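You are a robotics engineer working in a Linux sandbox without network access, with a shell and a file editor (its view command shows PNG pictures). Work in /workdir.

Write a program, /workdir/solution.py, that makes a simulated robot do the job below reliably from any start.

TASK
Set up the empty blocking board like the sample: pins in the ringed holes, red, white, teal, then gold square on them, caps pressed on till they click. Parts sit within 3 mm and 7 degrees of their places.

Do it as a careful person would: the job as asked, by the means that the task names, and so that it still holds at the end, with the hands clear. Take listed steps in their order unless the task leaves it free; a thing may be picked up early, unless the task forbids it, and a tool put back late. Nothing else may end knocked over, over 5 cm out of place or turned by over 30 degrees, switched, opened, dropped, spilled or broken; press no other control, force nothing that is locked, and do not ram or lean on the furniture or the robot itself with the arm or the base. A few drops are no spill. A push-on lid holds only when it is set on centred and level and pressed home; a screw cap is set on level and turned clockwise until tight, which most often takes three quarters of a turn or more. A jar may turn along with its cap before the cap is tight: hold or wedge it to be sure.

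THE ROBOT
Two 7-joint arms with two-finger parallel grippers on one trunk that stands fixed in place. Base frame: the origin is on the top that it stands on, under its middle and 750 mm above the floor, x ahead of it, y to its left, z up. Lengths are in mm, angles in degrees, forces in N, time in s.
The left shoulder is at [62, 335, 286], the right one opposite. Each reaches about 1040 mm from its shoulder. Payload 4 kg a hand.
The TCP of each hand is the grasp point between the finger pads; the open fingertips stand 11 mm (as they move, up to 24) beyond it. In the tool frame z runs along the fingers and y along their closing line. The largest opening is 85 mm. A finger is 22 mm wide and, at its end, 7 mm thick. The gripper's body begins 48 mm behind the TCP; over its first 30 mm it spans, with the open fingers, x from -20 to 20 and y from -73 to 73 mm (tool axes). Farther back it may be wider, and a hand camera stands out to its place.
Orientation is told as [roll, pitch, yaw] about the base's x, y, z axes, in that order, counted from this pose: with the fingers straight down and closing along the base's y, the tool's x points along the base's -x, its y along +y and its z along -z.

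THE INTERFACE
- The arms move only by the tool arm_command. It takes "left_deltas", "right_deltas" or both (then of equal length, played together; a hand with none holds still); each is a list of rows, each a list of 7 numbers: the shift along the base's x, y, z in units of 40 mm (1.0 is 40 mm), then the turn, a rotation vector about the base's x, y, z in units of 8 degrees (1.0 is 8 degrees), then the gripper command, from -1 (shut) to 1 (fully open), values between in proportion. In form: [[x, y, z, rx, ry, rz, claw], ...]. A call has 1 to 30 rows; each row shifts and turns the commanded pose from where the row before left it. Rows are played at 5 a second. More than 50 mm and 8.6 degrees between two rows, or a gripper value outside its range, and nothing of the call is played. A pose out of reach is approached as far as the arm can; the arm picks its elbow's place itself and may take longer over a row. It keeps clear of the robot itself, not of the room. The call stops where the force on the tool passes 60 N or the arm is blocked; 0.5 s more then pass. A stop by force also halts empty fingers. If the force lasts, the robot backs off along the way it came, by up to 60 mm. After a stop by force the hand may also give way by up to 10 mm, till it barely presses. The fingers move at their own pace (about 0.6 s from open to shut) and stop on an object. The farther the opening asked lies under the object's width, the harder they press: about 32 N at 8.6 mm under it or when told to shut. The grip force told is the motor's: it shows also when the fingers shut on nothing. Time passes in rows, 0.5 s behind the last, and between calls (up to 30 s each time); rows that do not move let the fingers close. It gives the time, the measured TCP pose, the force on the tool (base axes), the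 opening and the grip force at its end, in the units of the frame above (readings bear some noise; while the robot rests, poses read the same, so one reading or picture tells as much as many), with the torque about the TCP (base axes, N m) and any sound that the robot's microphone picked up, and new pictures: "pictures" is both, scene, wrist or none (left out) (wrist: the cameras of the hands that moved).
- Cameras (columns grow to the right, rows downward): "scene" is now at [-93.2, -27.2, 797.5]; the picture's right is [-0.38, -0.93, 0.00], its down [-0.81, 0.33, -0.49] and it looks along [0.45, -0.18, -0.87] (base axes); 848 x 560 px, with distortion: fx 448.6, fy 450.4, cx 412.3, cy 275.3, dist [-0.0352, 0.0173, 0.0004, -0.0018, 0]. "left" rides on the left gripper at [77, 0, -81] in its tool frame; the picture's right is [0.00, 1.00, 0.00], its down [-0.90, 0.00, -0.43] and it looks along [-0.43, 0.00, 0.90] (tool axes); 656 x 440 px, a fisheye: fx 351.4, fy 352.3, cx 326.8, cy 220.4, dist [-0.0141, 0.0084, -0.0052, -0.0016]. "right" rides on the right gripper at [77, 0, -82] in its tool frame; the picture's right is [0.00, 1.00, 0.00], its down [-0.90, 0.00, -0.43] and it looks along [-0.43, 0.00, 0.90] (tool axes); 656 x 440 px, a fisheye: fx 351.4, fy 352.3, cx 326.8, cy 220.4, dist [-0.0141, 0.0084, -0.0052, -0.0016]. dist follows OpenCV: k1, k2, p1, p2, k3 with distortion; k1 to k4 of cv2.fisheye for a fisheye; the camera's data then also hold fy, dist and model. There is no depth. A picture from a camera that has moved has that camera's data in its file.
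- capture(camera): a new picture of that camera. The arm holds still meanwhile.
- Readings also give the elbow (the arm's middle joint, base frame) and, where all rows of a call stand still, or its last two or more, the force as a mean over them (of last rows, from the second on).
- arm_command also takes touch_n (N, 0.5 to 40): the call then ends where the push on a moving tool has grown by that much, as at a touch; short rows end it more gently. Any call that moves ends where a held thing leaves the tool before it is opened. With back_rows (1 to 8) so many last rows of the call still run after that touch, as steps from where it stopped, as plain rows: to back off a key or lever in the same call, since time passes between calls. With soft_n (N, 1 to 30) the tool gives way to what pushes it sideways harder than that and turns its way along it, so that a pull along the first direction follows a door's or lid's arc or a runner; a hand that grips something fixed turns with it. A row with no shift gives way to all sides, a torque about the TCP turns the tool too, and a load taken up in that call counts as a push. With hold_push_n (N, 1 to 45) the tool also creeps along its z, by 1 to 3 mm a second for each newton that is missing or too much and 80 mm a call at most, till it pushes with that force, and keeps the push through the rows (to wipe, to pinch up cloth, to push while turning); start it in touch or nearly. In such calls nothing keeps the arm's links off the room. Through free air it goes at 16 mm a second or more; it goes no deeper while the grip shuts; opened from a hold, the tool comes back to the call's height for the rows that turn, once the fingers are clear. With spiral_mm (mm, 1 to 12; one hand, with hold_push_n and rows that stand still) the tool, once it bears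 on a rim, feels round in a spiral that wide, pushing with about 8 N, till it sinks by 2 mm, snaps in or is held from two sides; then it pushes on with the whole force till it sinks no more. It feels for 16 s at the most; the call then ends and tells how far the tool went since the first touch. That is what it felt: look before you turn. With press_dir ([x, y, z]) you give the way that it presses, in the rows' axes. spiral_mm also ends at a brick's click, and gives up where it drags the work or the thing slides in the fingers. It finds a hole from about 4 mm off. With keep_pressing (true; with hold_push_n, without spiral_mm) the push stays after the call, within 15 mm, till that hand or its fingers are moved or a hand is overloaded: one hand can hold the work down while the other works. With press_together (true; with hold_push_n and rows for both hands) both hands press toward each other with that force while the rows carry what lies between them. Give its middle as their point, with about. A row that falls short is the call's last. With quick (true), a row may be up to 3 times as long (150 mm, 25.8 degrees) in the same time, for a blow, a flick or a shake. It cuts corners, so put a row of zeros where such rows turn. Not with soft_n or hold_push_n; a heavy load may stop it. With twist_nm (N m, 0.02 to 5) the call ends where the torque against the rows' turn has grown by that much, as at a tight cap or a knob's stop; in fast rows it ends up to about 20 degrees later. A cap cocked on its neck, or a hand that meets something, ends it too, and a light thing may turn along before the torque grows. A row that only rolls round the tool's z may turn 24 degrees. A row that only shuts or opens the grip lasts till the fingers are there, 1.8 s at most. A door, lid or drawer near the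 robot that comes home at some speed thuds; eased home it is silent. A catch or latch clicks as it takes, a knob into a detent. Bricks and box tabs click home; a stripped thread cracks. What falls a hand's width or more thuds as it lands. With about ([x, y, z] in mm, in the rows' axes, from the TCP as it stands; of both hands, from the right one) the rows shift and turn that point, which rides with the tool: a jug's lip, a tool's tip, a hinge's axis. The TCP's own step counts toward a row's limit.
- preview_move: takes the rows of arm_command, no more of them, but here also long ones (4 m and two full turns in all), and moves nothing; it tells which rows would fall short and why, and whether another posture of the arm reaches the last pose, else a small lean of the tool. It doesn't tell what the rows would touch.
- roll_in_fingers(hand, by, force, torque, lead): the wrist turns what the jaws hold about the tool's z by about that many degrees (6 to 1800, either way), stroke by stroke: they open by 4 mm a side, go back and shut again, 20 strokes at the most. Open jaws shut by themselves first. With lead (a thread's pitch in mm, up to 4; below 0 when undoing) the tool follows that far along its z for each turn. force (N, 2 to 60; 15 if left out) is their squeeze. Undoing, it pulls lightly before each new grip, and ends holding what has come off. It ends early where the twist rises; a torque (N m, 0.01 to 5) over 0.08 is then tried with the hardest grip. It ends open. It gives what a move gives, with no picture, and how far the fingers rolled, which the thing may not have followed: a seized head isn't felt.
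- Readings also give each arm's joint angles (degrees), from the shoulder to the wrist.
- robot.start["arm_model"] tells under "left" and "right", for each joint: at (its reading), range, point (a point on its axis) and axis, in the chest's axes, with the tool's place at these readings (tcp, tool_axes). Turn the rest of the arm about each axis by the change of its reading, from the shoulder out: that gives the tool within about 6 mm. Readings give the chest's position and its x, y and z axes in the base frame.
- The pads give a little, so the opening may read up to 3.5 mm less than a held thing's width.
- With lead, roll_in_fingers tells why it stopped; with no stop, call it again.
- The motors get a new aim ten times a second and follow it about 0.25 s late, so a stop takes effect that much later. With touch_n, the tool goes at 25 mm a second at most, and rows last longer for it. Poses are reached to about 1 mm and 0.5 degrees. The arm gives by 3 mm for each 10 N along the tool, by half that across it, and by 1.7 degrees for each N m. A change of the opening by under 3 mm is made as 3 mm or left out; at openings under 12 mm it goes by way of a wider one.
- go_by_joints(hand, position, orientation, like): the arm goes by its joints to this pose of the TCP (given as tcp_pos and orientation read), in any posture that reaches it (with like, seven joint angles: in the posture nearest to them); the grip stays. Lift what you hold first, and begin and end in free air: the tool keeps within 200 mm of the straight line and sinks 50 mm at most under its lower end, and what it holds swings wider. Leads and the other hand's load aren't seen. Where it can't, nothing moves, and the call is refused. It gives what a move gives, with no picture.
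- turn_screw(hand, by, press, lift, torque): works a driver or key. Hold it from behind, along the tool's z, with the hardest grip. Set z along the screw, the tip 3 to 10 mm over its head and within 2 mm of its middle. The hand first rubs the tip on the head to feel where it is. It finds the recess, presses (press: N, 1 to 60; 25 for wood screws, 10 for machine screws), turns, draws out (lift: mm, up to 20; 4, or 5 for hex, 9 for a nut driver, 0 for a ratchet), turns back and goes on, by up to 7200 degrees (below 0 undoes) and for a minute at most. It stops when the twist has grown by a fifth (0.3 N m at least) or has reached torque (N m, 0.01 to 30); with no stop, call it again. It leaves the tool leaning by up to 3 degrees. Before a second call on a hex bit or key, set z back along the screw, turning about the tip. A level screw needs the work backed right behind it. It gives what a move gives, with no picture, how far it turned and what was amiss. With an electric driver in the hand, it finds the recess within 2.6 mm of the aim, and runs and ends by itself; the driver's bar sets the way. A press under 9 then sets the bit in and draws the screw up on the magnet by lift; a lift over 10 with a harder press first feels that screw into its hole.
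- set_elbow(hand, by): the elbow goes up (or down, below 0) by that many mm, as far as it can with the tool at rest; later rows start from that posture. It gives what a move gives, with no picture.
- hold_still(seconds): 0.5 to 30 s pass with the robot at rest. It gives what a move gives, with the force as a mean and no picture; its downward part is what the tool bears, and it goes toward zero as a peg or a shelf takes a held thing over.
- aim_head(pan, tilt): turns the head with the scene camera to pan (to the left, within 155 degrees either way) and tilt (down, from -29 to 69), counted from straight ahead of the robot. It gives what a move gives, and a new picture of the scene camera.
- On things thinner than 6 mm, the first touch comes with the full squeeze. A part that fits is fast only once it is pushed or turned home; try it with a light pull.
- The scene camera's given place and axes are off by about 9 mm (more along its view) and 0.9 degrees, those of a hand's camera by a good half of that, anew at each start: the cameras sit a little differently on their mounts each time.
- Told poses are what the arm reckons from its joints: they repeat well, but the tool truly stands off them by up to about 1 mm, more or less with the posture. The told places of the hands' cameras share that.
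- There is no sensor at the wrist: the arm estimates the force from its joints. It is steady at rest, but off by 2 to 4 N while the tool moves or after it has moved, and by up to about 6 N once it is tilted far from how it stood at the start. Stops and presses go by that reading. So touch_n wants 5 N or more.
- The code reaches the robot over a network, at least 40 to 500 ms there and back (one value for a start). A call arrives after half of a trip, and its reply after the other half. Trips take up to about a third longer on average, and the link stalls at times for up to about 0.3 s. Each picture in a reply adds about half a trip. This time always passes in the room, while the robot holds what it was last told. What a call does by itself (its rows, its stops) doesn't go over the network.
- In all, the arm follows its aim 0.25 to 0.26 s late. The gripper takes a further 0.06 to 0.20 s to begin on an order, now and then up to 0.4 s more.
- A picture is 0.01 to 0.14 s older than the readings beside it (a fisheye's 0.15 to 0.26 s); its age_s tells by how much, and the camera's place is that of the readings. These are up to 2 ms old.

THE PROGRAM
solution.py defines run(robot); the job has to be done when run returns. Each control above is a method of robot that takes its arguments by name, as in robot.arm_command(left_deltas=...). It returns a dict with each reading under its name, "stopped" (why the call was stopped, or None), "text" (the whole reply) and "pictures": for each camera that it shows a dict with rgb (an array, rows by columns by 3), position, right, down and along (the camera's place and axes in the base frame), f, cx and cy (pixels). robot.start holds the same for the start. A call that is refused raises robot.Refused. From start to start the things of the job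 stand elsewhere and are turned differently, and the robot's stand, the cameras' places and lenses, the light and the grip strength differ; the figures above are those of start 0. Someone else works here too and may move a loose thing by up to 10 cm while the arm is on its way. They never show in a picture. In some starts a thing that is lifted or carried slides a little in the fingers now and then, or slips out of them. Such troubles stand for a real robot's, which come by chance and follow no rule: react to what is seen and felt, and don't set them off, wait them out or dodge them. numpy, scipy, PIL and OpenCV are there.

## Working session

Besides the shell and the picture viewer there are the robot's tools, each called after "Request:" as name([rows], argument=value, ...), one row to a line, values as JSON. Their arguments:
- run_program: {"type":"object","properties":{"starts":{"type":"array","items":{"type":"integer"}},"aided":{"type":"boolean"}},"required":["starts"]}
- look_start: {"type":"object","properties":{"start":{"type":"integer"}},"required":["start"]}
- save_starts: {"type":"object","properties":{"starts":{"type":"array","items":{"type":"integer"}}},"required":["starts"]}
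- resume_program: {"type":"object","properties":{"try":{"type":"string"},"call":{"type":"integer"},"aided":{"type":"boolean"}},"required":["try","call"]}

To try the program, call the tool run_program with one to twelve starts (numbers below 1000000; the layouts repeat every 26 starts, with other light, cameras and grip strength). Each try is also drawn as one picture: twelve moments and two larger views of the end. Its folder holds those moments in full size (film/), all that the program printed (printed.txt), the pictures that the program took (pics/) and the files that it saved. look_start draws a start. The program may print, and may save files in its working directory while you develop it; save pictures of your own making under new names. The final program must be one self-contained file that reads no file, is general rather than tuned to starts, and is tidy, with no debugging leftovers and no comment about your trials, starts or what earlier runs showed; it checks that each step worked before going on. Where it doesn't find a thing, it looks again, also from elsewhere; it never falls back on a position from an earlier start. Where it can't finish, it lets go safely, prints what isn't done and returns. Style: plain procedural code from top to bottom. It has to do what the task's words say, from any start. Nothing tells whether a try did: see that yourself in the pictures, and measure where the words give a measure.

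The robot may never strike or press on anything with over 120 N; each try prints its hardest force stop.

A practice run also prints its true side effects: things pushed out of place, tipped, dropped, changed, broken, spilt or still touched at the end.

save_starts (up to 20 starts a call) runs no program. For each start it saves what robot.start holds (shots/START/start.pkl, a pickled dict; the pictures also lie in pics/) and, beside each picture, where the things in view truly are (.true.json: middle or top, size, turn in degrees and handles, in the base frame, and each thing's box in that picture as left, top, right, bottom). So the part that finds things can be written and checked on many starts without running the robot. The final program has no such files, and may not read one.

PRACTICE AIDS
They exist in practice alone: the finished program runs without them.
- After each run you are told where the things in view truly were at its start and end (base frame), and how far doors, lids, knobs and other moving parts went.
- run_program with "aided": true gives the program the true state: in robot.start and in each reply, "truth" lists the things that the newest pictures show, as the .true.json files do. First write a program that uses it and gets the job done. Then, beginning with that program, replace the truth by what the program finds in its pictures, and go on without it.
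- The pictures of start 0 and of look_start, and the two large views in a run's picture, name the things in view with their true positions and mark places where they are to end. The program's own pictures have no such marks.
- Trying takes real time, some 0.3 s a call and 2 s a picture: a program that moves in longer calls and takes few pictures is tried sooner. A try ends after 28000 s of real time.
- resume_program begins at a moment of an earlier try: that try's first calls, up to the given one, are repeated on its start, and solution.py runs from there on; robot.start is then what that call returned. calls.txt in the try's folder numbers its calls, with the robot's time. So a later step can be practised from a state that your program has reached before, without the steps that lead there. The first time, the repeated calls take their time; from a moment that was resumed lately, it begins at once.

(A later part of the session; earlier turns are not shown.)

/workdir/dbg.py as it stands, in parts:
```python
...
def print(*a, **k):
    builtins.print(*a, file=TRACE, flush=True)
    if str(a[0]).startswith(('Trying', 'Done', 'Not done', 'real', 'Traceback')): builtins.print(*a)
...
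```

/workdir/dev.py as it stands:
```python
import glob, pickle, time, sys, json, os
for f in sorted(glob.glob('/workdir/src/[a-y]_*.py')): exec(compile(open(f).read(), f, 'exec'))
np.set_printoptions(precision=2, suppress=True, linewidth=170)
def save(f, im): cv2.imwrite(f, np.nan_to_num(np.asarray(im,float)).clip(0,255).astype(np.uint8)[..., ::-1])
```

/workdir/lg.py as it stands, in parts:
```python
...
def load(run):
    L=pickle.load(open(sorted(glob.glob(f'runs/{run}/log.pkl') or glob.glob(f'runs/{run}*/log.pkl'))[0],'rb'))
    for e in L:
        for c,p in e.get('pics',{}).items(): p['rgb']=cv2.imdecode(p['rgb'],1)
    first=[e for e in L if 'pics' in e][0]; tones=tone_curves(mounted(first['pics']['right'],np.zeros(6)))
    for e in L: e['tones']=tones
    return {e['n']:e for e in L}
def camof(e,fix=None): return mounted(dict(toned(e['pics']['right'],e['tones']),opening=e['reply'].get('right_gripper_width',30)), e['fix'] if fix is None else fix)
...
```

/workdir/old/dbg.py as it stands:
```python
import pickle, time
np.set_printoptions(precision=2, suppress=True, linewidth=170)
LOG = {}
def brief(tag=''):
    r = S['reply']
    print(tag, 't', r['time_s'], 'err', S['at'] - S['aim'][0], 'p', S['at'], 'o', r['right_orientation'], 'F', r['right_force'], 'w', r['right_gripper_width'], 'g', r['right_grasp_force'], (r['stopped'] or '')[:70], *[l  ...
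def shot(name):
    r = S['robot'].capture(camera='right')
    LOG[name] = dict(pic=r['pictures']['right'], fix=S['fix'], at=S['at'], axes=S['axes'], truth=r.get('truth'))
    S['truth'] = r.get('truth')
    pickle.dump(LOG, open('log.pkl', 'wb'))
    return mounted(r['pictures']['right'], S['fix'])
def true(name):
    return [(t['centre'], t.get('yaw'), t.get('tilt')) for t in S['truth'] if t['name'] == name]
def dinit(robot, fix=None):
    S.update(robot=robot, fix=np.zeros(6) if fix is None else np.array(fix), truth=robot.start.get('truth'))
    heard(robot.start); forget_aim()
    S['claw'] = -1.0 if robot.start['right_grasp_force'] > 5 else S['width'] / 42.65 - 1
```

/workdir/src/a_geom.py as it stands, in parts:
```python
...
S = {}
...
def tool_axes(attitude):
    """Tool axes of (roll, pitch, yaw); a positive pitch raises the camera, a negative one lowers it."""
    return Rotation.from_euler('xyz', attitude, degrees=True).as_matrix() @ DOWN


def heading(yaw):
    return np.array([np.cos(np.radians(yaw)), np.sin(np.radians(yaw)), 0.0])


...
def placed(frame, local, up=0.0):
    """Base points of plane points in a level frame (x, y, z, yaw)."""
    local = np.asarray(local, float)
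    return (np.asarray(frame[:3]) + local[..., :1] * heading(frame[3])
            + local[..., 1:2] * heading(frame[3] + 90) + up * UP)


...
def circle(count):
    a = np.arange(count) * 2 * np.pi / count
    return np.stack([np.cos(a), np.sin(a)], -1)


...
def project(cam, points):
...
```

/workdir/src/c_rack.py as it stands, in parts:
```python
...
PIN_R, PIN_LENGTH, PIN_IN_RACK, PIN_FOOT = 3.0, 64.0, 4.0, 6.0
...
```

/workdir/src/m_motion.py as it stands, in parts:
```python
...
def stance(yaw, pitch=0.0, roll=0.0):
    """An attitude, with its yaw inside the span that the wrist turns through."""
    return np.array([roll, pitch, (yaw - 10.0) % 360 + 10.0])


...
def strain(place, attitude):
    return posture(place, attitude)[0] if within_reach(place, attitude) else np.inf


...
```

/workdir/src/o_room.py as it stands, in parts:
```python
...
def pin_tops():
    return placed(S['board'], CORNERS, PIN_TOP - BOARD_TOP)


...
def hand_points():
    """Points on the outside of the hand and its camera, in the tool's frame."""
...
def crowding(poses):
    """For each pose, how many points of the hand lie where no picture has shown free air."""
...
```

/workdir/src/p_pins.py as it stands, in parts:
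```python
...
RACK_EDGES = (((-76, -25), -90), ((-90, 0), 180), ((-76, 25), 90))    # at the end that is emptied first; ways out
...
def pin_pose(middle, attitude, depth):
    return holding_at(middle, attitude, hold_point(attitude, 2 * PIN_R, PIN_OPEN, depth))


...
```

View /tmp/a.png

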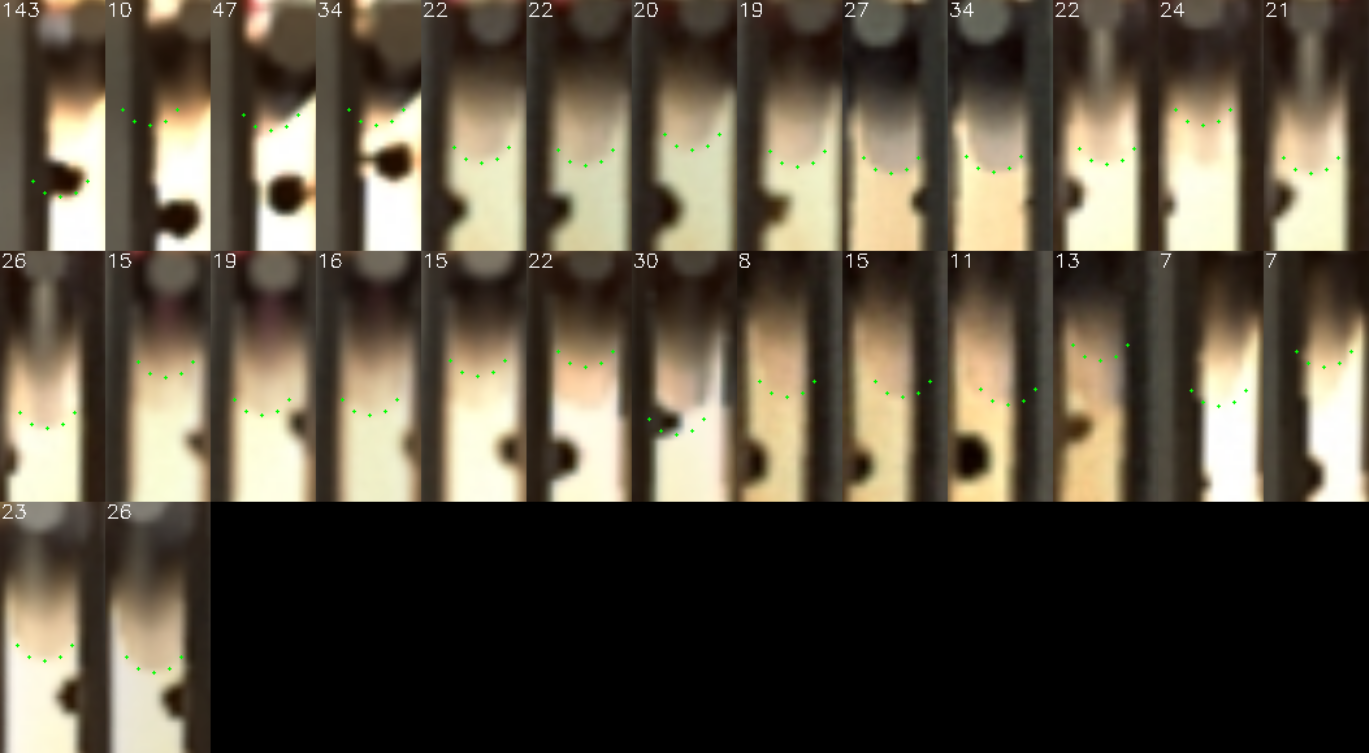

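```bash
cd /workdir; cat > t29.py <<'E'
from lg import *
L=load('029_start514')
caps=[n for n,e in L.items() if 'pics' in e]
print([(n,L[n]['who'][-2]) for n in caps if 120<n<200])
st=L[170]['state']
sv=[n for n in caps if 'find_loose_pin' in L[n]['who']]
def cm(n): return dict(camof(L[n]),opening=0)
ov=[n for n in caps if 'lookouts' in L[n]['who']]
print(ov,sv)
S.update(board=st['board'],rack=st['rack'],open=[2,3],views=[cm(n) for n in sv[:4]],overviews=[(cm(n),0) for n in ov if n<170],claw=-1)
print(pin_tops())
for spot,way in list(RACK_EDGES)+[((-45,25),90),((-45,-25),-90),((0,25),90),((0,-25),-90)]:
    edge, way = placed(S['rack'], spot, PIN_R), S['rack'][3] + way
    pose=pin_pose(edge + 9 * heading(way), stance(way + 180, -45), 7.5)
    print(spot,pose,crowding([pose]),strain(*pose))
ims=[]
for n in sv[4:8]:
    c=cm(n); im=c['rgb'].copy()
    pts=np.array([460.2, -83.5, 67.5])+hand_points()@tool_axes([0.3,-42.2,-55.5]).T
    for q in pts[pts[:,2]<84]: cv2.circle(im,project(c,q).round().astype(int).tolist(),1,(0,255,0),-1)
    ims.append(im[:330])
save('/tmp/a.png',np.vstack([np.hstack(ims[:2]),np.hstack(ims[2:])]))
E
python3 t29.py
```

```text
[(123, 'look_at'), (131, 'find_loose_pin'), (134, 'find_loose_pin'), (137, 'find_loose_pin'), (140, 'find_loose_pin'), (153, 'look_at'), (154, 'measure_held_pin'), (159, 'measure_held_pin'), (163, 'measure_held_pin'), (167, 'measure_held_pin'), (185, 'look_at'), (193, 'find_loose_pin'), (196, 'find_loose_pin'), (199, 'find_loose_pin')]
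[6] [131, 134, 137, 140, 193, 196, 199, 202, 221, 224, 227, 230, 249, 252, 255, 258]
[[ 365.4  -124.46   70.04]
 [ 344.62 -156.27   70.04]
 [ 376.43 -177.05   70.04]
 [ 397.21 -145.24   70.04]]
(-76, -25) (array([ 509.24, -156.59,   40.56]), array([  0. , -45. , 124.5])) [15] 0.6033359918230966
(-90, 0) (array([ 457.82, -139.15,   40.56]), array([  0. , -45. ,  34.5])) [7] inf
(-76, 25) (array([459.97, -84.89,  40.56]), array([  0. , -45. , 304.5])) [5] 0.5374715978794694
(-45, 25) (array([485.51, -67.33,  40.56]), array([  0. , -45. , 304.5])) [2] 0.5585245980830977
(-45, -25) (array([ 534.79, -139.04,   40.56]), array([  0. , -45. , 124.5])) [17] 0.6284180160693407
(0, 25) (array([522.6 , -41.85,  40.56]), array([  0. , -45. , 304.5])) [0] 0.5918698718703916
(0, -25) (array([ 571.88, -113.55,   40.56]), array([  0. , -45. , 124.5])) [22] 0.6702609574717404
```

View /tmp/a.png

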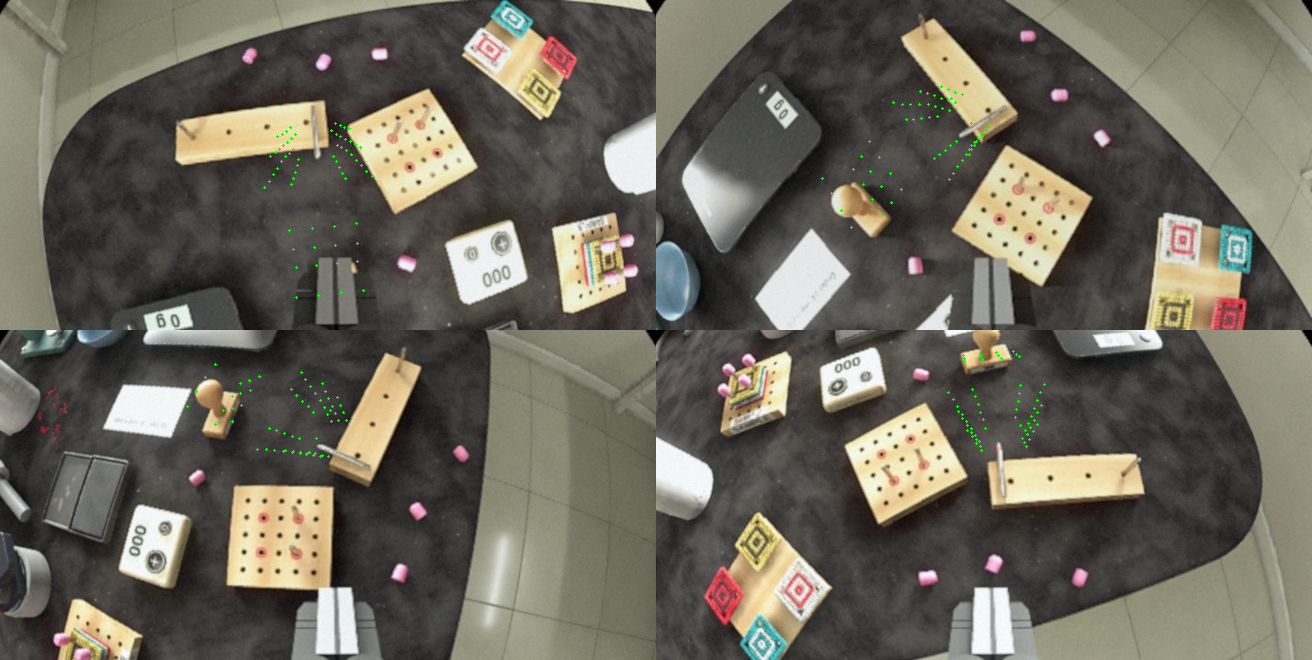

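```bash
cd /workdir; ls; wc -l src/*; cat mk.sh; cat full.py; cat e11.py
```

```text
cam0.py
capd.py
cape.py
caps.pkl
capv.py
crop.py
dbg.py
dev.py
e1.py
e10.py
e11.py
e12.py
e2.py
e3.py
e4.py
e5.py
e6.py
e7.py
e8.py
e9.py
ed.py
ends.pkl
ends2.pkl
ends3.pkl
ev.sh
evv.py
full.py
inhand.py
lay.pkl
lg.py
lib0.py
mk.sh
mkcaps.py
mont.py
moved.py
newcap.py
old
p1.py
pics
pinh.py
pr.sh
q1.py
rods.pkl
runs
shots
show.py
slant.pkl
slant2.pkl
solution.py
src
start0
stats.py
summ.py
surv.pkl
t1.py
t10.py
t11.py
t12.py
t13.py
t14.py
t15.py
t16.py
t17.py
t18.py
t19.py
t2.py
t20.py
t21.py
t22.py
t23.py
t24.py
t25.py
t26.py
t27.py
t28.py
t29.py
t3.py
t4.py
t5.py
t6.py
t7.py
t8.py
t9.py
tcap.py
tcap2.py
texp.py
tflip.py
tflip2.py
theld.py
tik.py
trace.txt
trod.py
tsq.py
tsq2.py
  180 src/a_geom.py
  101 src/b_board.py
   94 src/c_rack.py
  116 src/d_square.py
   83 src/e_cap.py
  102 src/f_rod.py
  343 src/m_motion.py
  173 src/n_look.py
   56 src/o_room.py
  228 src/p_pins.py
  132 src/q_squares.py
  236 src/r_caps.py
   91 src/s_run.py
 1935 total
#!/bin/bash
# mk.sh exp.py : library + debug helpers + experiment
cat /workdir/src/[a-y]_*.py /workdir/dbg.py "$1" > /workdir/solution.py
run = logged(run)
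def job(robot):
    rng = np.random.default_rng(int(abs(robot.start['pictures']['scene']['f']) * 1000) + 1)
    begin(robot); swing(*HOME); persist(calibrate); persist(note_table)
    drops = rng.choice(4, 2, replace=False)
    try:
        for k in range(4):
            if k in drops: DROPS['pin', robot.count.get('pin', 0) + 1] = int(rng.integers(2, 13))
            persist(set_pin)
        print('Done')
    except Missed as miss:
        print('Not done', miss)
run = logged(job)
```

```bash
cd /workdir; cat src/p_pins.py
```

```text
# ------------------------------------------------------------ setting pins

PIN_OPEN, PIN_HANG = 26.0, 66.0    # the opening round a lying pin; how far the foot of an upright one lies under the TCP
RACK_EDGES = (((-76, -25), -90), ((-90, 0), 180), ((-76, 25), 90))    # at the end that is emptied first; ways out


def slant_attitude():
    """The attitude over the board in which a thing hangs upright that was taken slantwise as it lay."""
    return stance(azimuth(S['board']) + 100, 45)


def take_standing_pin(foot, yaw):
    """Take an upright pin by its top; False if there is none."""
    set_opening(30)
    pose = foot + PIN_HANG * UP, stance(yaw)
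    travel(*raised(pose, 28))
    close_in(pose, 'pin')
    grip(0)
    if S['width'] < 2:
        rise()
        return False
    take('pin', 0, foot, UP, stance(S['rack'][3] % 180 + 90))
    S['upright'] = True
    move(pose[0] + 24 * UP, pace=8)
    return True


def take_from_rack():
    set_opening(30)
    find_rack()
    foot = np.r_[placed(S['rack'], SLOTS[4 - len(S['open'])])[:2], PIN_IN_RACK]
    return take_standing_pin(foot, S['rack'][3] % 180 + 90)


def note_table():
    """Keep pictures of the way from the rack to the board: a pin that gets lost is found by what has changed."""
    find_rack()
    set_opening(0)
    S.update(middle=np.r_[(S['board'][:2] + S['rack'][:2]) / 2, 0.0], before=[])
    for yaw in azimuth(S['middle']) + np.array([90, 150, 210, 270]):
        pose = easy_view(S['middle'] + 90 * heading(yaw), yaw, 33.0, 275.0)
        travel(*pose)
        S['before'].append((pose, look()))


def find_loose_pin():
    """The middle and the upward axis of a pin that is neither in the rack nor set."""
    done = [k for k in range(4) if k not in S['open']]
    feet = np.vstack([placed(S['board'], CORNERS)[done], placed(S['rack'], SLOTS[:len(done) + 1])])
    known = feet[:, None] + [0 * UP, (PIN_TOP - BOARD_TOP) * UP]
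    set_opening(0)
    for pose, old in S['before']:
        travel(*pose)
        S['views'].append(with_changes(look(), old, known))
    pin = new_rod(S['views'][-len(S['before']):], S['middle'])
    if pin is None:
        raise Missed('the pin was not found')
    return pin


def pin_pose(middle, attitude, depth):
    return holding_at(middle, attitude, hold_point(attitude, 2 * PIN_R, PIN_OPEN, depth))


def take_lying_pin(middle, axis):
    """Take a lying or leaning pin crosswise, with the fingertips just off what it lies on."""
    plans = []
    for yaw in bearing(axis) + np.array([0, 180]):
        for pitch in range(-45, 46, 5):
            lean = abs(axis @ tool_axes(stance(yaw, pitch))[:, 2])
            for along in (0, 6, 12) if lean < 0.35 else ():
                pose = pin_pose(middle + along * axis * np.sign(axis @ heading(yaw)), stance(yaw, pitch), PIN_R)
                plans.append((15 * lean + along / 8, [pose, raised(pose, 60)]))
    pose, _ = roomiest(plans)
    set_opening(PIN_OPEN)
    travel(*raised(pose, 25))
    if feel(pose[0] - 5 * UP, 6, 3):
        if S['at'][2] > pose[0][2] + 4:
            S['failed'].append(pose)
            raise Missed('the fingers did not get round the pin')
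        forget_aim()
        move(S['at'] + UP, rest=1)
    take('pin', 0, middle, axis)
    S['upright'] = False
    move(S['aim'][0] + 20 * UP, pace=7)


def take_loose_pin():
    middle, axis = find_loose_pin()
    if axis[2] < 0.85:
        return take_lying_pin(middle, axis)
    # The pads set a leaning pin upright as they shut in the way of its lean.
    foot = middle + 0.3 * PIN_LENGTH * axis - 0.8 * PIN_LENGTH * UP
    yaws = bearing(axis) + np.arange(90, 450, 30 if axis[2] > 0.995 else 180)
    (_, attitude), = roomiest([(0.0, [(foot + PIN_HANG * UP, stance(yaw))]) for yaw in yaws])
    if not take_standing_pin(foot, attitude[2]):
        raise Missed('the pin was not found')


def measure_held_pin():
    """Look at the end of the pin that is held crosswise, against the rack, and note its middle and the way to its tip."""
    way = S['axis'] * np.sign(S['axis'][0])
    start = S['point'] + way * (13 - S['point'][0]) / way[0]
    camera = (look()['eye'] - S['at']) @ S['axes']
    seen = []
    for spot in ((-45, 11), (-45, -11), (0, 11), (0, -11), (45, 11), (45, -11)):
        plans = []
        for yaw in S['rack'][3] + np.array([0, 180]):
            attitude = stance(yaw, 20)
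            eye, end = np.array([camera, start + 20 * way]) @ tool_axes(attitude).T
            reach = (clear_height() + eye[2] - RACK_TOP) / (eye[2] - end[2])
            plans.append((0.0, [(placed(S['rack'], spot) - eye + reach * (eye - end), attitude)]))
        travel(*best_plan(plans)[0])
        end = pin_end(look(), S['at'] + S['axes'] @ start, S['axes'] @ way, S['axes'][:, 1])
        seen += [] if end is None else [end]
        if len(seen) == 3:
            break
    if not seen:
        raise Missed('the end of the pin does not show')
    length, bluntness = np.median(seen, axis=0)
    S.update(point=start + (length - PIN_LENGTH / 2) * way, axis=way if bluntness < 0.61 else -way)


def stand_pin_up():
    """Get the pin that is held crosswise to hang tip up: it is laid with its tip over the rack's edge and taken there."""
    find_rack()
    measure_held_pin()
    pitch, plans = np.degrees(np.arctan(S['axis'][2] / S['axis'][0])), []
    for spot, way in RACK_EDGES:
        edge, way = placed(S['rack'], spot, PIN_R), S['rack'][3] + way
        lay = holding_at(edge - 12 * heading(way), stance(way + 180 * (S['axis'][0] > 0), pitch), S['point'])
        plans.append((0.0, [pin_pose(edge + 9 * heading(way), stance(way + 180, -45), 7.5), lay]))
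    pick, lay = roomiest(plans)
    travel(*raised(lay, 20))
    feel(lay[0] - 8 * UP, 6, 2.5)
    if S['at'][2] > lay[0][2] + 12:
        raise Missed('the pin did not get down to the rack')
    middle, out = np.r_[(S['at'] + S['axes'] @ S['point'])[:2], RACK_TOP + PIN_R], -heading(pick[1][2])
    release(14)
    move(S['aim'][0] + 25 * UP, pace=9)
    set_opening(PIN_OPEN)
    travel(*raised(pick, 22))
    close_in(pick, 'pin')
    take('pin', 0, middle - PIN_LENGTH / 2 * out, out, slant_attitude())
    S['upright'] = True
    move(pick[0] + 20 * UP, pace=7)


def touch_board(attitude, corner):
    """Find by touch, on the flat of the board beside a corner's hole, how far the held pin hangs down.

    A pin that has slid far is taken anew while it stands there."""
    place, _ = holding_at(placed(S['board'], 1.5 * CORNERS[corner]), attitude, S['point'])
    path([(place + (PIN_TOP + 16 - BOARD_TOP) * UP, attitude), (place + 24 * UP, attitude)], rest=1)
    if not feel(place - 22 * UP, 6, 4):
        raise Missed('the pin did not touch the board')
    S['point'] = S['point'] + (place[2] - S['at'][2]) * UP @ S['axes']
    slid = S['point'][2] - PIN_HANG
    if not attitude[1] and slid > 7:
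        grip(14)
        move(S['aim'][0] - slid * UP, pace=6, rest=1)
        S['point'][2] -= slid
        grip(0)
        raise Missed('the pin had slid in the fingers')
    move(S['aim'][0] + 13 * UP, pace=13)


def pin_stands(corner):
    """Whether the shut fingertips meet the top of a pin that is down in a corner's hole."""
    set_opening(0)
    top = pin_tops()[corner] + tip_reach(0) * UP
    travel(top + 22 * UP, stance(S['aim'][1][2]), rest=2)
    met = feel(top - 6 * UP, 6, 4)
    print('top', met, S['at'][2] - top[2])
    met = met and abs(S['at'][2] - top[2]) < 4
    rise()
    return met


def pin_view(attitude):
    """The pose from which the camera sees the board past a held pin, with plain wood behind the pin's foot."""
    back = heading(attitude[2])
    spot = S['board'][:3] + 58 * back
    if attitude[1]:
        spot = max(placed(S['board'], 1.5 * CORNERS), key=lambda cell: cell @ back) + 10 * back
    return holding_at(np.r_[spot[:2], PIN_TOP + 16], attitude, S['point'])


def sight_pin(attitude):
    """Look past the held pin at the board; where its foot shows, note how it has swung in the fingers."""
    cam = view_board(lambda: pin_view(attitude))
    locate = foot_from_above if attitude[1] else foot_from_the_side
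    foot = locate(cam, S['at'] + S['axes'] @ S['point'], -heading(attitude[2]))
    print('in hand', S['point'], None if foot is None else (foot - S['at']) @ S['axes'] - S['point'])
    if foot is not None:
        S['point'] = (foot - S['at']) @ S['axes']


def set_pin():
    if not still_held() and not take_from_rack():
        take_loose_pin()
    if not S['upright']:
        stand_pin_up()
    attitude = S['over']
    sight_pin(attitude)
    corner = min(S['open'], key=lambda k: pin_tops()[k] @ heading(attitude[2]))
    touch_board(attitude, corner)
    # Each touch may swing the pin in the fingers, so it is sighted anew before each try.
    for offset in np.vstack([np.zeros((2, 2)), 1.1 * circle(4)]):
        sight_pin(attitude)
        mouth = placed(S['board'], CORNERS[corner] + offset)
        move(*holding_at(np.r_[mouth[:2], PIN_TOP + 16], attitude, S['point']))
        if thread(mouth, attitude, 8):
            break
    else:
        raise Missed('the pin did not go into its hole')
    met = feel(S['aim'][0] - 14 * UP, 6, 2.5)
    left = (S['at'] + S['axes'] @ S['point'])[2] - PIN_FOOT
    print('depth', left)
    if not met or not -4 < left < 7:
        raise Missed('the pin did not go to the bottom of its hole')
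    release(20)
    rise()
    if (attitude[1] or abs(left) > 2) and not pin_stands(corner):
        raise Missed('the pin does not stand in its hole')
    S['open'].remove(corner)
```

```bash
cd /workdir; cat src/f_rod.py src/c_rack.py
```

```text
# -------------------------------------------------------------- a loose pin

ROD_ALONG, ROD_ACROSS = np.arange(-40.0, 41.0, 4.0), np.array([-6, -1.5, 0, 1.5, 6])
ROD_WEIGHTS = (np.outer(np.abs(ROD_ALONG) < 31, [-0.3, 1, 1, 1, -0.3]) / 45
               - np.outer(np.abs(ROD_ALONG) > 34, [0, 1, 1, 1, 0]) / 60)
DOUBTFUL = 0.2


def with_changes(cam, old, known):
    """The camera with a map (0 to 1) of what has changed since an old picture from its pose, some known lines aside."""
    pixels = np.indices(cam['rgb'].shape[1::-1]).T
    now = cv2.GaussianBlur(cam['rgb'].astype(np.float32), (0, 0), 0.7)
    then = cv2.GaussianBlur(colours_at(old, on_level(cam, pixels, 10.0)), (0, 0), 0.5)
    near = cv2.getStructuringElement(cv2.MORPH_ELLIPSE, (5, 5))
    hidden = np.isnan(then[..., 0]) | hidden_by_hand(cam, pixels, 0)
    then = np.where(hidden[..., None], now, then)
    hidden |= cv2.dilate(cv2.erode(np.maximum(pinkness(now), pinkness(then)), near), near, iterations=3) > 0
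    then += cv2.medianBlur(np.clip(now - then + 128.5, 0, 255).astype(np.uint8), 25) - np.float32(128)
    low, high = cv2.erode(then, near), cv2.dilate(then, near)
    excess = now - np.clip(now, low, high)
    # A pin is darker than wood; wood that has grown lighter has only lost a shadow.
    change = np.tanh(np.where(is_wood(then), -excess[..., 0], np.linalg.norm(excess, axis=-1)) / 45)
    change = np.maximum(change, DOUBTFUL * np.clip((high - low).max(-1) / 60 - 1, 0, 1))
    for ends in project(cam, known).round().astype(int):
        cv2.line(change, *ends.tolist(), 0.5 * DOUBTFUL, 9)
    return dict(cam, change=np.where(hidden, DOUBTFUL, change))


def change_at(cam, points):
    return np.nan_to_num(sample(cam['change'], project(cam, points)), nan=DOUBTFUL)


def agreed(scores):
    """The geometric mean of the scores from several views."""
    return np.exp(np.log(np.maximum(scores, 0.05)).mean(0))


def rod_score(cam, rods):
    """How well each of these pins (middle, axis) explains the change in a picture, up to 1."""
    sides = unit(np.cross(rods[:, 3:], rods[:, :3] - cam['eye']))
    points = (rods[:, None, None, :3] + ROD_ALONG[:, None, None] * rods[:, None, None, 3:]
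              + ROD_ACROSS[:, None] * sides[:, None, None])
    return (change_at(cam, points) * ROD_WEIGHTS).sum((1, 2))


def best_rod(cams, rods, freedom, bonus):
    """The score (with a bonus) of the pin that fits best, and that pin, found by jittering the best of some."""
    chance = np.random.default_rng(0)
    for spread in (2.0, 2.0, 1.4, 1.0, 0.7, 0.5, 0.3, 0.2, 0.1, 0.1):
        above_table = rods[:, 2] - np.abs(rods[:, 5]) * PIN_LENGTH / 2 > -4
        scores = agreed([rod_score(cam, rods) for cam in cams]) * above_table
        best = rods[np.argsort(-scores)[:10]]
        rods = np.resize(best, (300, 6)) + spread * chance.normal(size=(300, 6)) * freedom
        rods[:, 3:] = unit(rods[:, 3:])
        rods[:, :3] += 2 * spread * chance.normal(size=(300, 1)) * rods[:, 3:] * freedom[:3]
    return scores.max() + bonus, best[0]


def floor_under(points):
    return np.select([within(S['board'], points, BOARD_HALF), within(S['rack'], points, RACK_HALF)], [BOARD_TOP, RACK_TOP])


def new_rod(cams, near):
    """The middle and upward axis of the standing, lying or leaning pin that is new in some pictures; None if none is."""
    plane = placed([near[0], near[1], 0, 0], mesh(300, 300, 2.5)).reshape(-1, 3)
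    spots = np.concatenate([plane + z * UP for z in np.arange(PIN_R, 85, 4.0)])
    spots = spots[np.argsort(-agreed([change_at(cam, spots) for cam in cams]))[:300]]
    a, b = np.random.default_rng(0).choice(spots, (2, 3000))
    leaning = np.c_[(a + b) / 2, unit(a - b + 0.01)]
    level = np.c_[leaning[:, :3], unit(leaning[:, 3:] * [1, 1, 0])]
    level[:, 2] = floor_under(level[:, :3]) + PIN_R
    feet = np.r_[floor_under(a), np.minimum(floor_under(a), PIN_FOOT)]
    upright = np.c_[np.vstack([a, a])[:, :2], feet + PIN_LENGTH / 2, np.tile(UP, (len(feet), 1))]
    score, rod = max(best_rod(cams, leaning, [1, 1, 1, 0.03, 0.03, 0.03], 0.0),
                     best_rod(cams, level, [1, 1, 0, 0.03, 0.03, 0], 0.06),
                     best_rod(cams, upright, [1, 1, 0, 0, 0, 0], 0.12), key=lambda fit: fit[0])
    print('rod', score, rod)
    return (rod[:3], rod[3:] * (1 if rod[5] >= 0 else -1)) if score > 0.4 else None


def pin_end(cam, start, way, side):
    """How far from a start a held pin ends, and how blunt it is there (up to 1); None unless that shows against wood."""
    along, across = np.meshgrid(np.arange(3, 46, 0.25), np.arange(-2.5, 2.6, 0.25))
    ends = start + along[..., None] * way + across[..., None] * side
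    behind = colours_at(cam, np.array([ends[0] - 4 * side, ends[-1] + 4 * side]))
    if not is_wood(behind).any():
        return None
    wood = np.median(behind[is_wood(behind)], axis=0)

    def covered(backs, half_width):
        spots = np.array([[(-back, sign * half_width) for back in backs] for sign in (-1, 1)]) @ [way, side]
        change = np.linalg.norm(colours_at(cam, ends[:, :, None, None] + spots) - wood, axis=-1)
        return np.tanh(np.nan_to_num(change) / 80).mean(-1)
    flanks = covered((6, 7.5, 9), 2.4)
    outline = np.maximum(flanks - covered((6, 7.5, 9), 3.6), 0).prod(-1) ** 0.5
    score = np.maximum(covered([0.7], 0.4) - covered([-0.7], 0.4), 0).mean(-1) * outline
    at = np.unravel_index(score.argmax(), score.shape)
    shoulders = covered((1.5, 2.0, 2.5), 2.4)[at] / (flanks[at] + 1e-6)
    print('end', score[at], along[at], across[at], shoulders)
    return (along[at] - 0.7, (shoulders.mean() + shoulders.min()) / 2) if score[at] > 0.25 else None


# ---------------------------------------------------------------- the rack

RACK_TOP, RACK_HALF = 20.0, np.array([90.0, 25.0])
SLOTS = np.array([(-67.5, 0), (-22.5, 0), (22.5, 0), (67.5, 0)])


def best_rectangle(mask, spots, half, yaws, band=8.0):
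    """The frame whose rectangle the mask fills best and least spills out of, with that score."""
    step = np.linalg.norm(spots[0, 1] - spots[0, 0])
    size = np.ceil((np.linalg.norm(half) + 1.5 * band) / step) * step
    plane = mesh(size, size, step)
    best = (-1.0, None)
    for yaw in yaws:
        beyond = (np.abs(plane @ np.array([heading(yaw)[:2], heading(yaw + 90)[:2]]).T) - half).max(-1)
        inside, outside = beyond < 0, (beyond > 0.25 * band) & (beyond < 1.25 * band)
        kernel = inside / inside.sum() - outside / outside.sum()
        score = cv2.filter2D(mask.astype(np.float32), -1, kernel.astype(np.float32), borderType=cv2.BORDER_CONSTANT)
        at = np.unravel_index(score.argmax(), score.shape)
        if score[at] > best[0]:
            best = (float(score[at]), np.r_[spots[at], yaw])
    return best


def fit_block(cam, frame, half):
    """The frame of a light block on the dark table, seen from above and refined on its outline; the share of that seen."""
    frame = np.array(frame, float)
    for reach, loss in ((12.0, 'soft_l1'), (6.0, 'soft_l1'), (2.5, 'cauchy')):
        offsets = np.linspace(-reach, reach, 41)
        edges = []
        for k in range(4):
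            normal = np.round(circle(4)[k])
            depth, length = half[k % 2], half[1 - k % 2]
            along = np.arange(-length + 4, length - 3, 3.0)[:, None] * [-normal[1], normal[0]]
            red = colours_at(cam, placed(frame, along[:, None] + normal * (depth - offsets)[:, None]))[..., 0]
            shift, strength = steepest(np.minimum(red, 200), offsets)
            points = placed(frame, along + normal * (depth - shift)[:, None])
            edges += [(point[0], point[1], k, depth) for point in points[strength > 10]]
        if len(edges) < 20:
            return frame, 0.0
        edges = np.array(edges)

        def misfit(x):
            a = np.radians(x[2] + 90 * edges[:, 2])
            out = (edges[:, 0] - x[0]) * np.cos(a) + (edges[:, 1] - x[1]) * np.sin(a) - edges[:, 3]
            return np.r_[out - x[3] - x[4] * edges[:, 3] / half[0], 2 * x[3:], 0.02 * (x[:2] - frame[:2])]
        fit = least_squares(misfit, [frame[0], frame[1], frame[3], 0.0, 0.0], loss=loss, f_scale=0.25 * reach)
        frame[[0, 1, 3]] = fit.x[:3]
    good = np.abs(fit.fun[:-4]) < 0.7
    return frame, min(good[edges[:, 2] == k].sum() * 3.0 / (2 * half[1 - k % 2] - 7) for k in range(4))


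def rack_guess(cam, near, reach):
    spots = placed([near[0], near[1], RACK_TOP, 0], mesh(reach + 100, reach + 100, 2.5))
    return best_rectangle(is_wood(colours_at(cam, spots)), spots, RACK_HALF, np.arange(0, 180, 4), 12.0)


# ---------------------------------------------------------------- the pins

PIN_R, PIN_LENGTH, PIN_IN_RACK, PIN_FOOT = 3.0, 64.0, 4.0, 6.0
PIN_TOP = PIN_FOOT + PIN_LENGTH


def edge_strength(cam, points, normals):
    """How much the colour changes across an outline at these points, up to 1."""
    change = colours_at(cam, points + 0.5 * normals) - colours_at(cam, points - 0.5 * normals)
    return np.tanh(np.nan_to_num(np.linalg.norm(change, axis=-1)) / 80)


def foot_from_the_side(cam, foot, forward):
    """Where the foot of a hanging pin shows, at the height at which it is expected; None if it doesn't."""
    side = np.cross(UP, forward)
    shifts = placed(np.r_[0, 0, 0, bearing(forward)], mesh(3.5, 1.25, 0.125))[..., None, :]
    arc = np.array([heading(bearing(forward) + a) for a in np.linspace(-60, 60, 9)])
    flanks = np.repeat([side, -side], 6, axis=0)
    heights = np.tile(np.arange(1.0, 13.0, 2.0), 2)[:, None] * UP
    score = np.sqrt(edge_strength(cam, foot + shifts + PIN_R * arc, arc).mean(-1)
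                    * edge_strength(cam, foot + shifts + PIN_R * flanks + heights, flanks).mean(-1))
    score = cv2.GaussianBlur(score, (0, 0), 1.5) - 0.04 * np.linalg.norm(shifts[..., 0, :], axis=-1)
    at = np.unravel_index(score.argmax(), score.shape)
    return foot + shifts[at][0] if score[at] > 0.25 else None


def foot_from_above(cam, foot, forward):
    """The same for a pin that is seen between the fingers, where it is a little darker than the wood behind it."""
    shifts = np.arange(-4.5, 4.6, 0.125)
    feet = foot + shifts[:, None] * forward
    arc = np.array([heading(bearing(-forward) + a) for a in np.linspace(-45, 45, 9)])
    inside, outside, beyond = [np.nan_to_num(colours_at(cam, feet[:, None] + (PIN_R + out) * arc)).mean(-1)
                               for out in (-0.7, 0.7, 2.0)]
    score = np.median(outside - inside - 1.5 * np.maximum(beyond - outside, 0), axis=-1)
    score = ndimage.gaussian_filter1d(score, 1.5) * (1 - 0.05 * np.abs(shifts))
    return feet[score.argmax()] if score.max() > 6 else None
```

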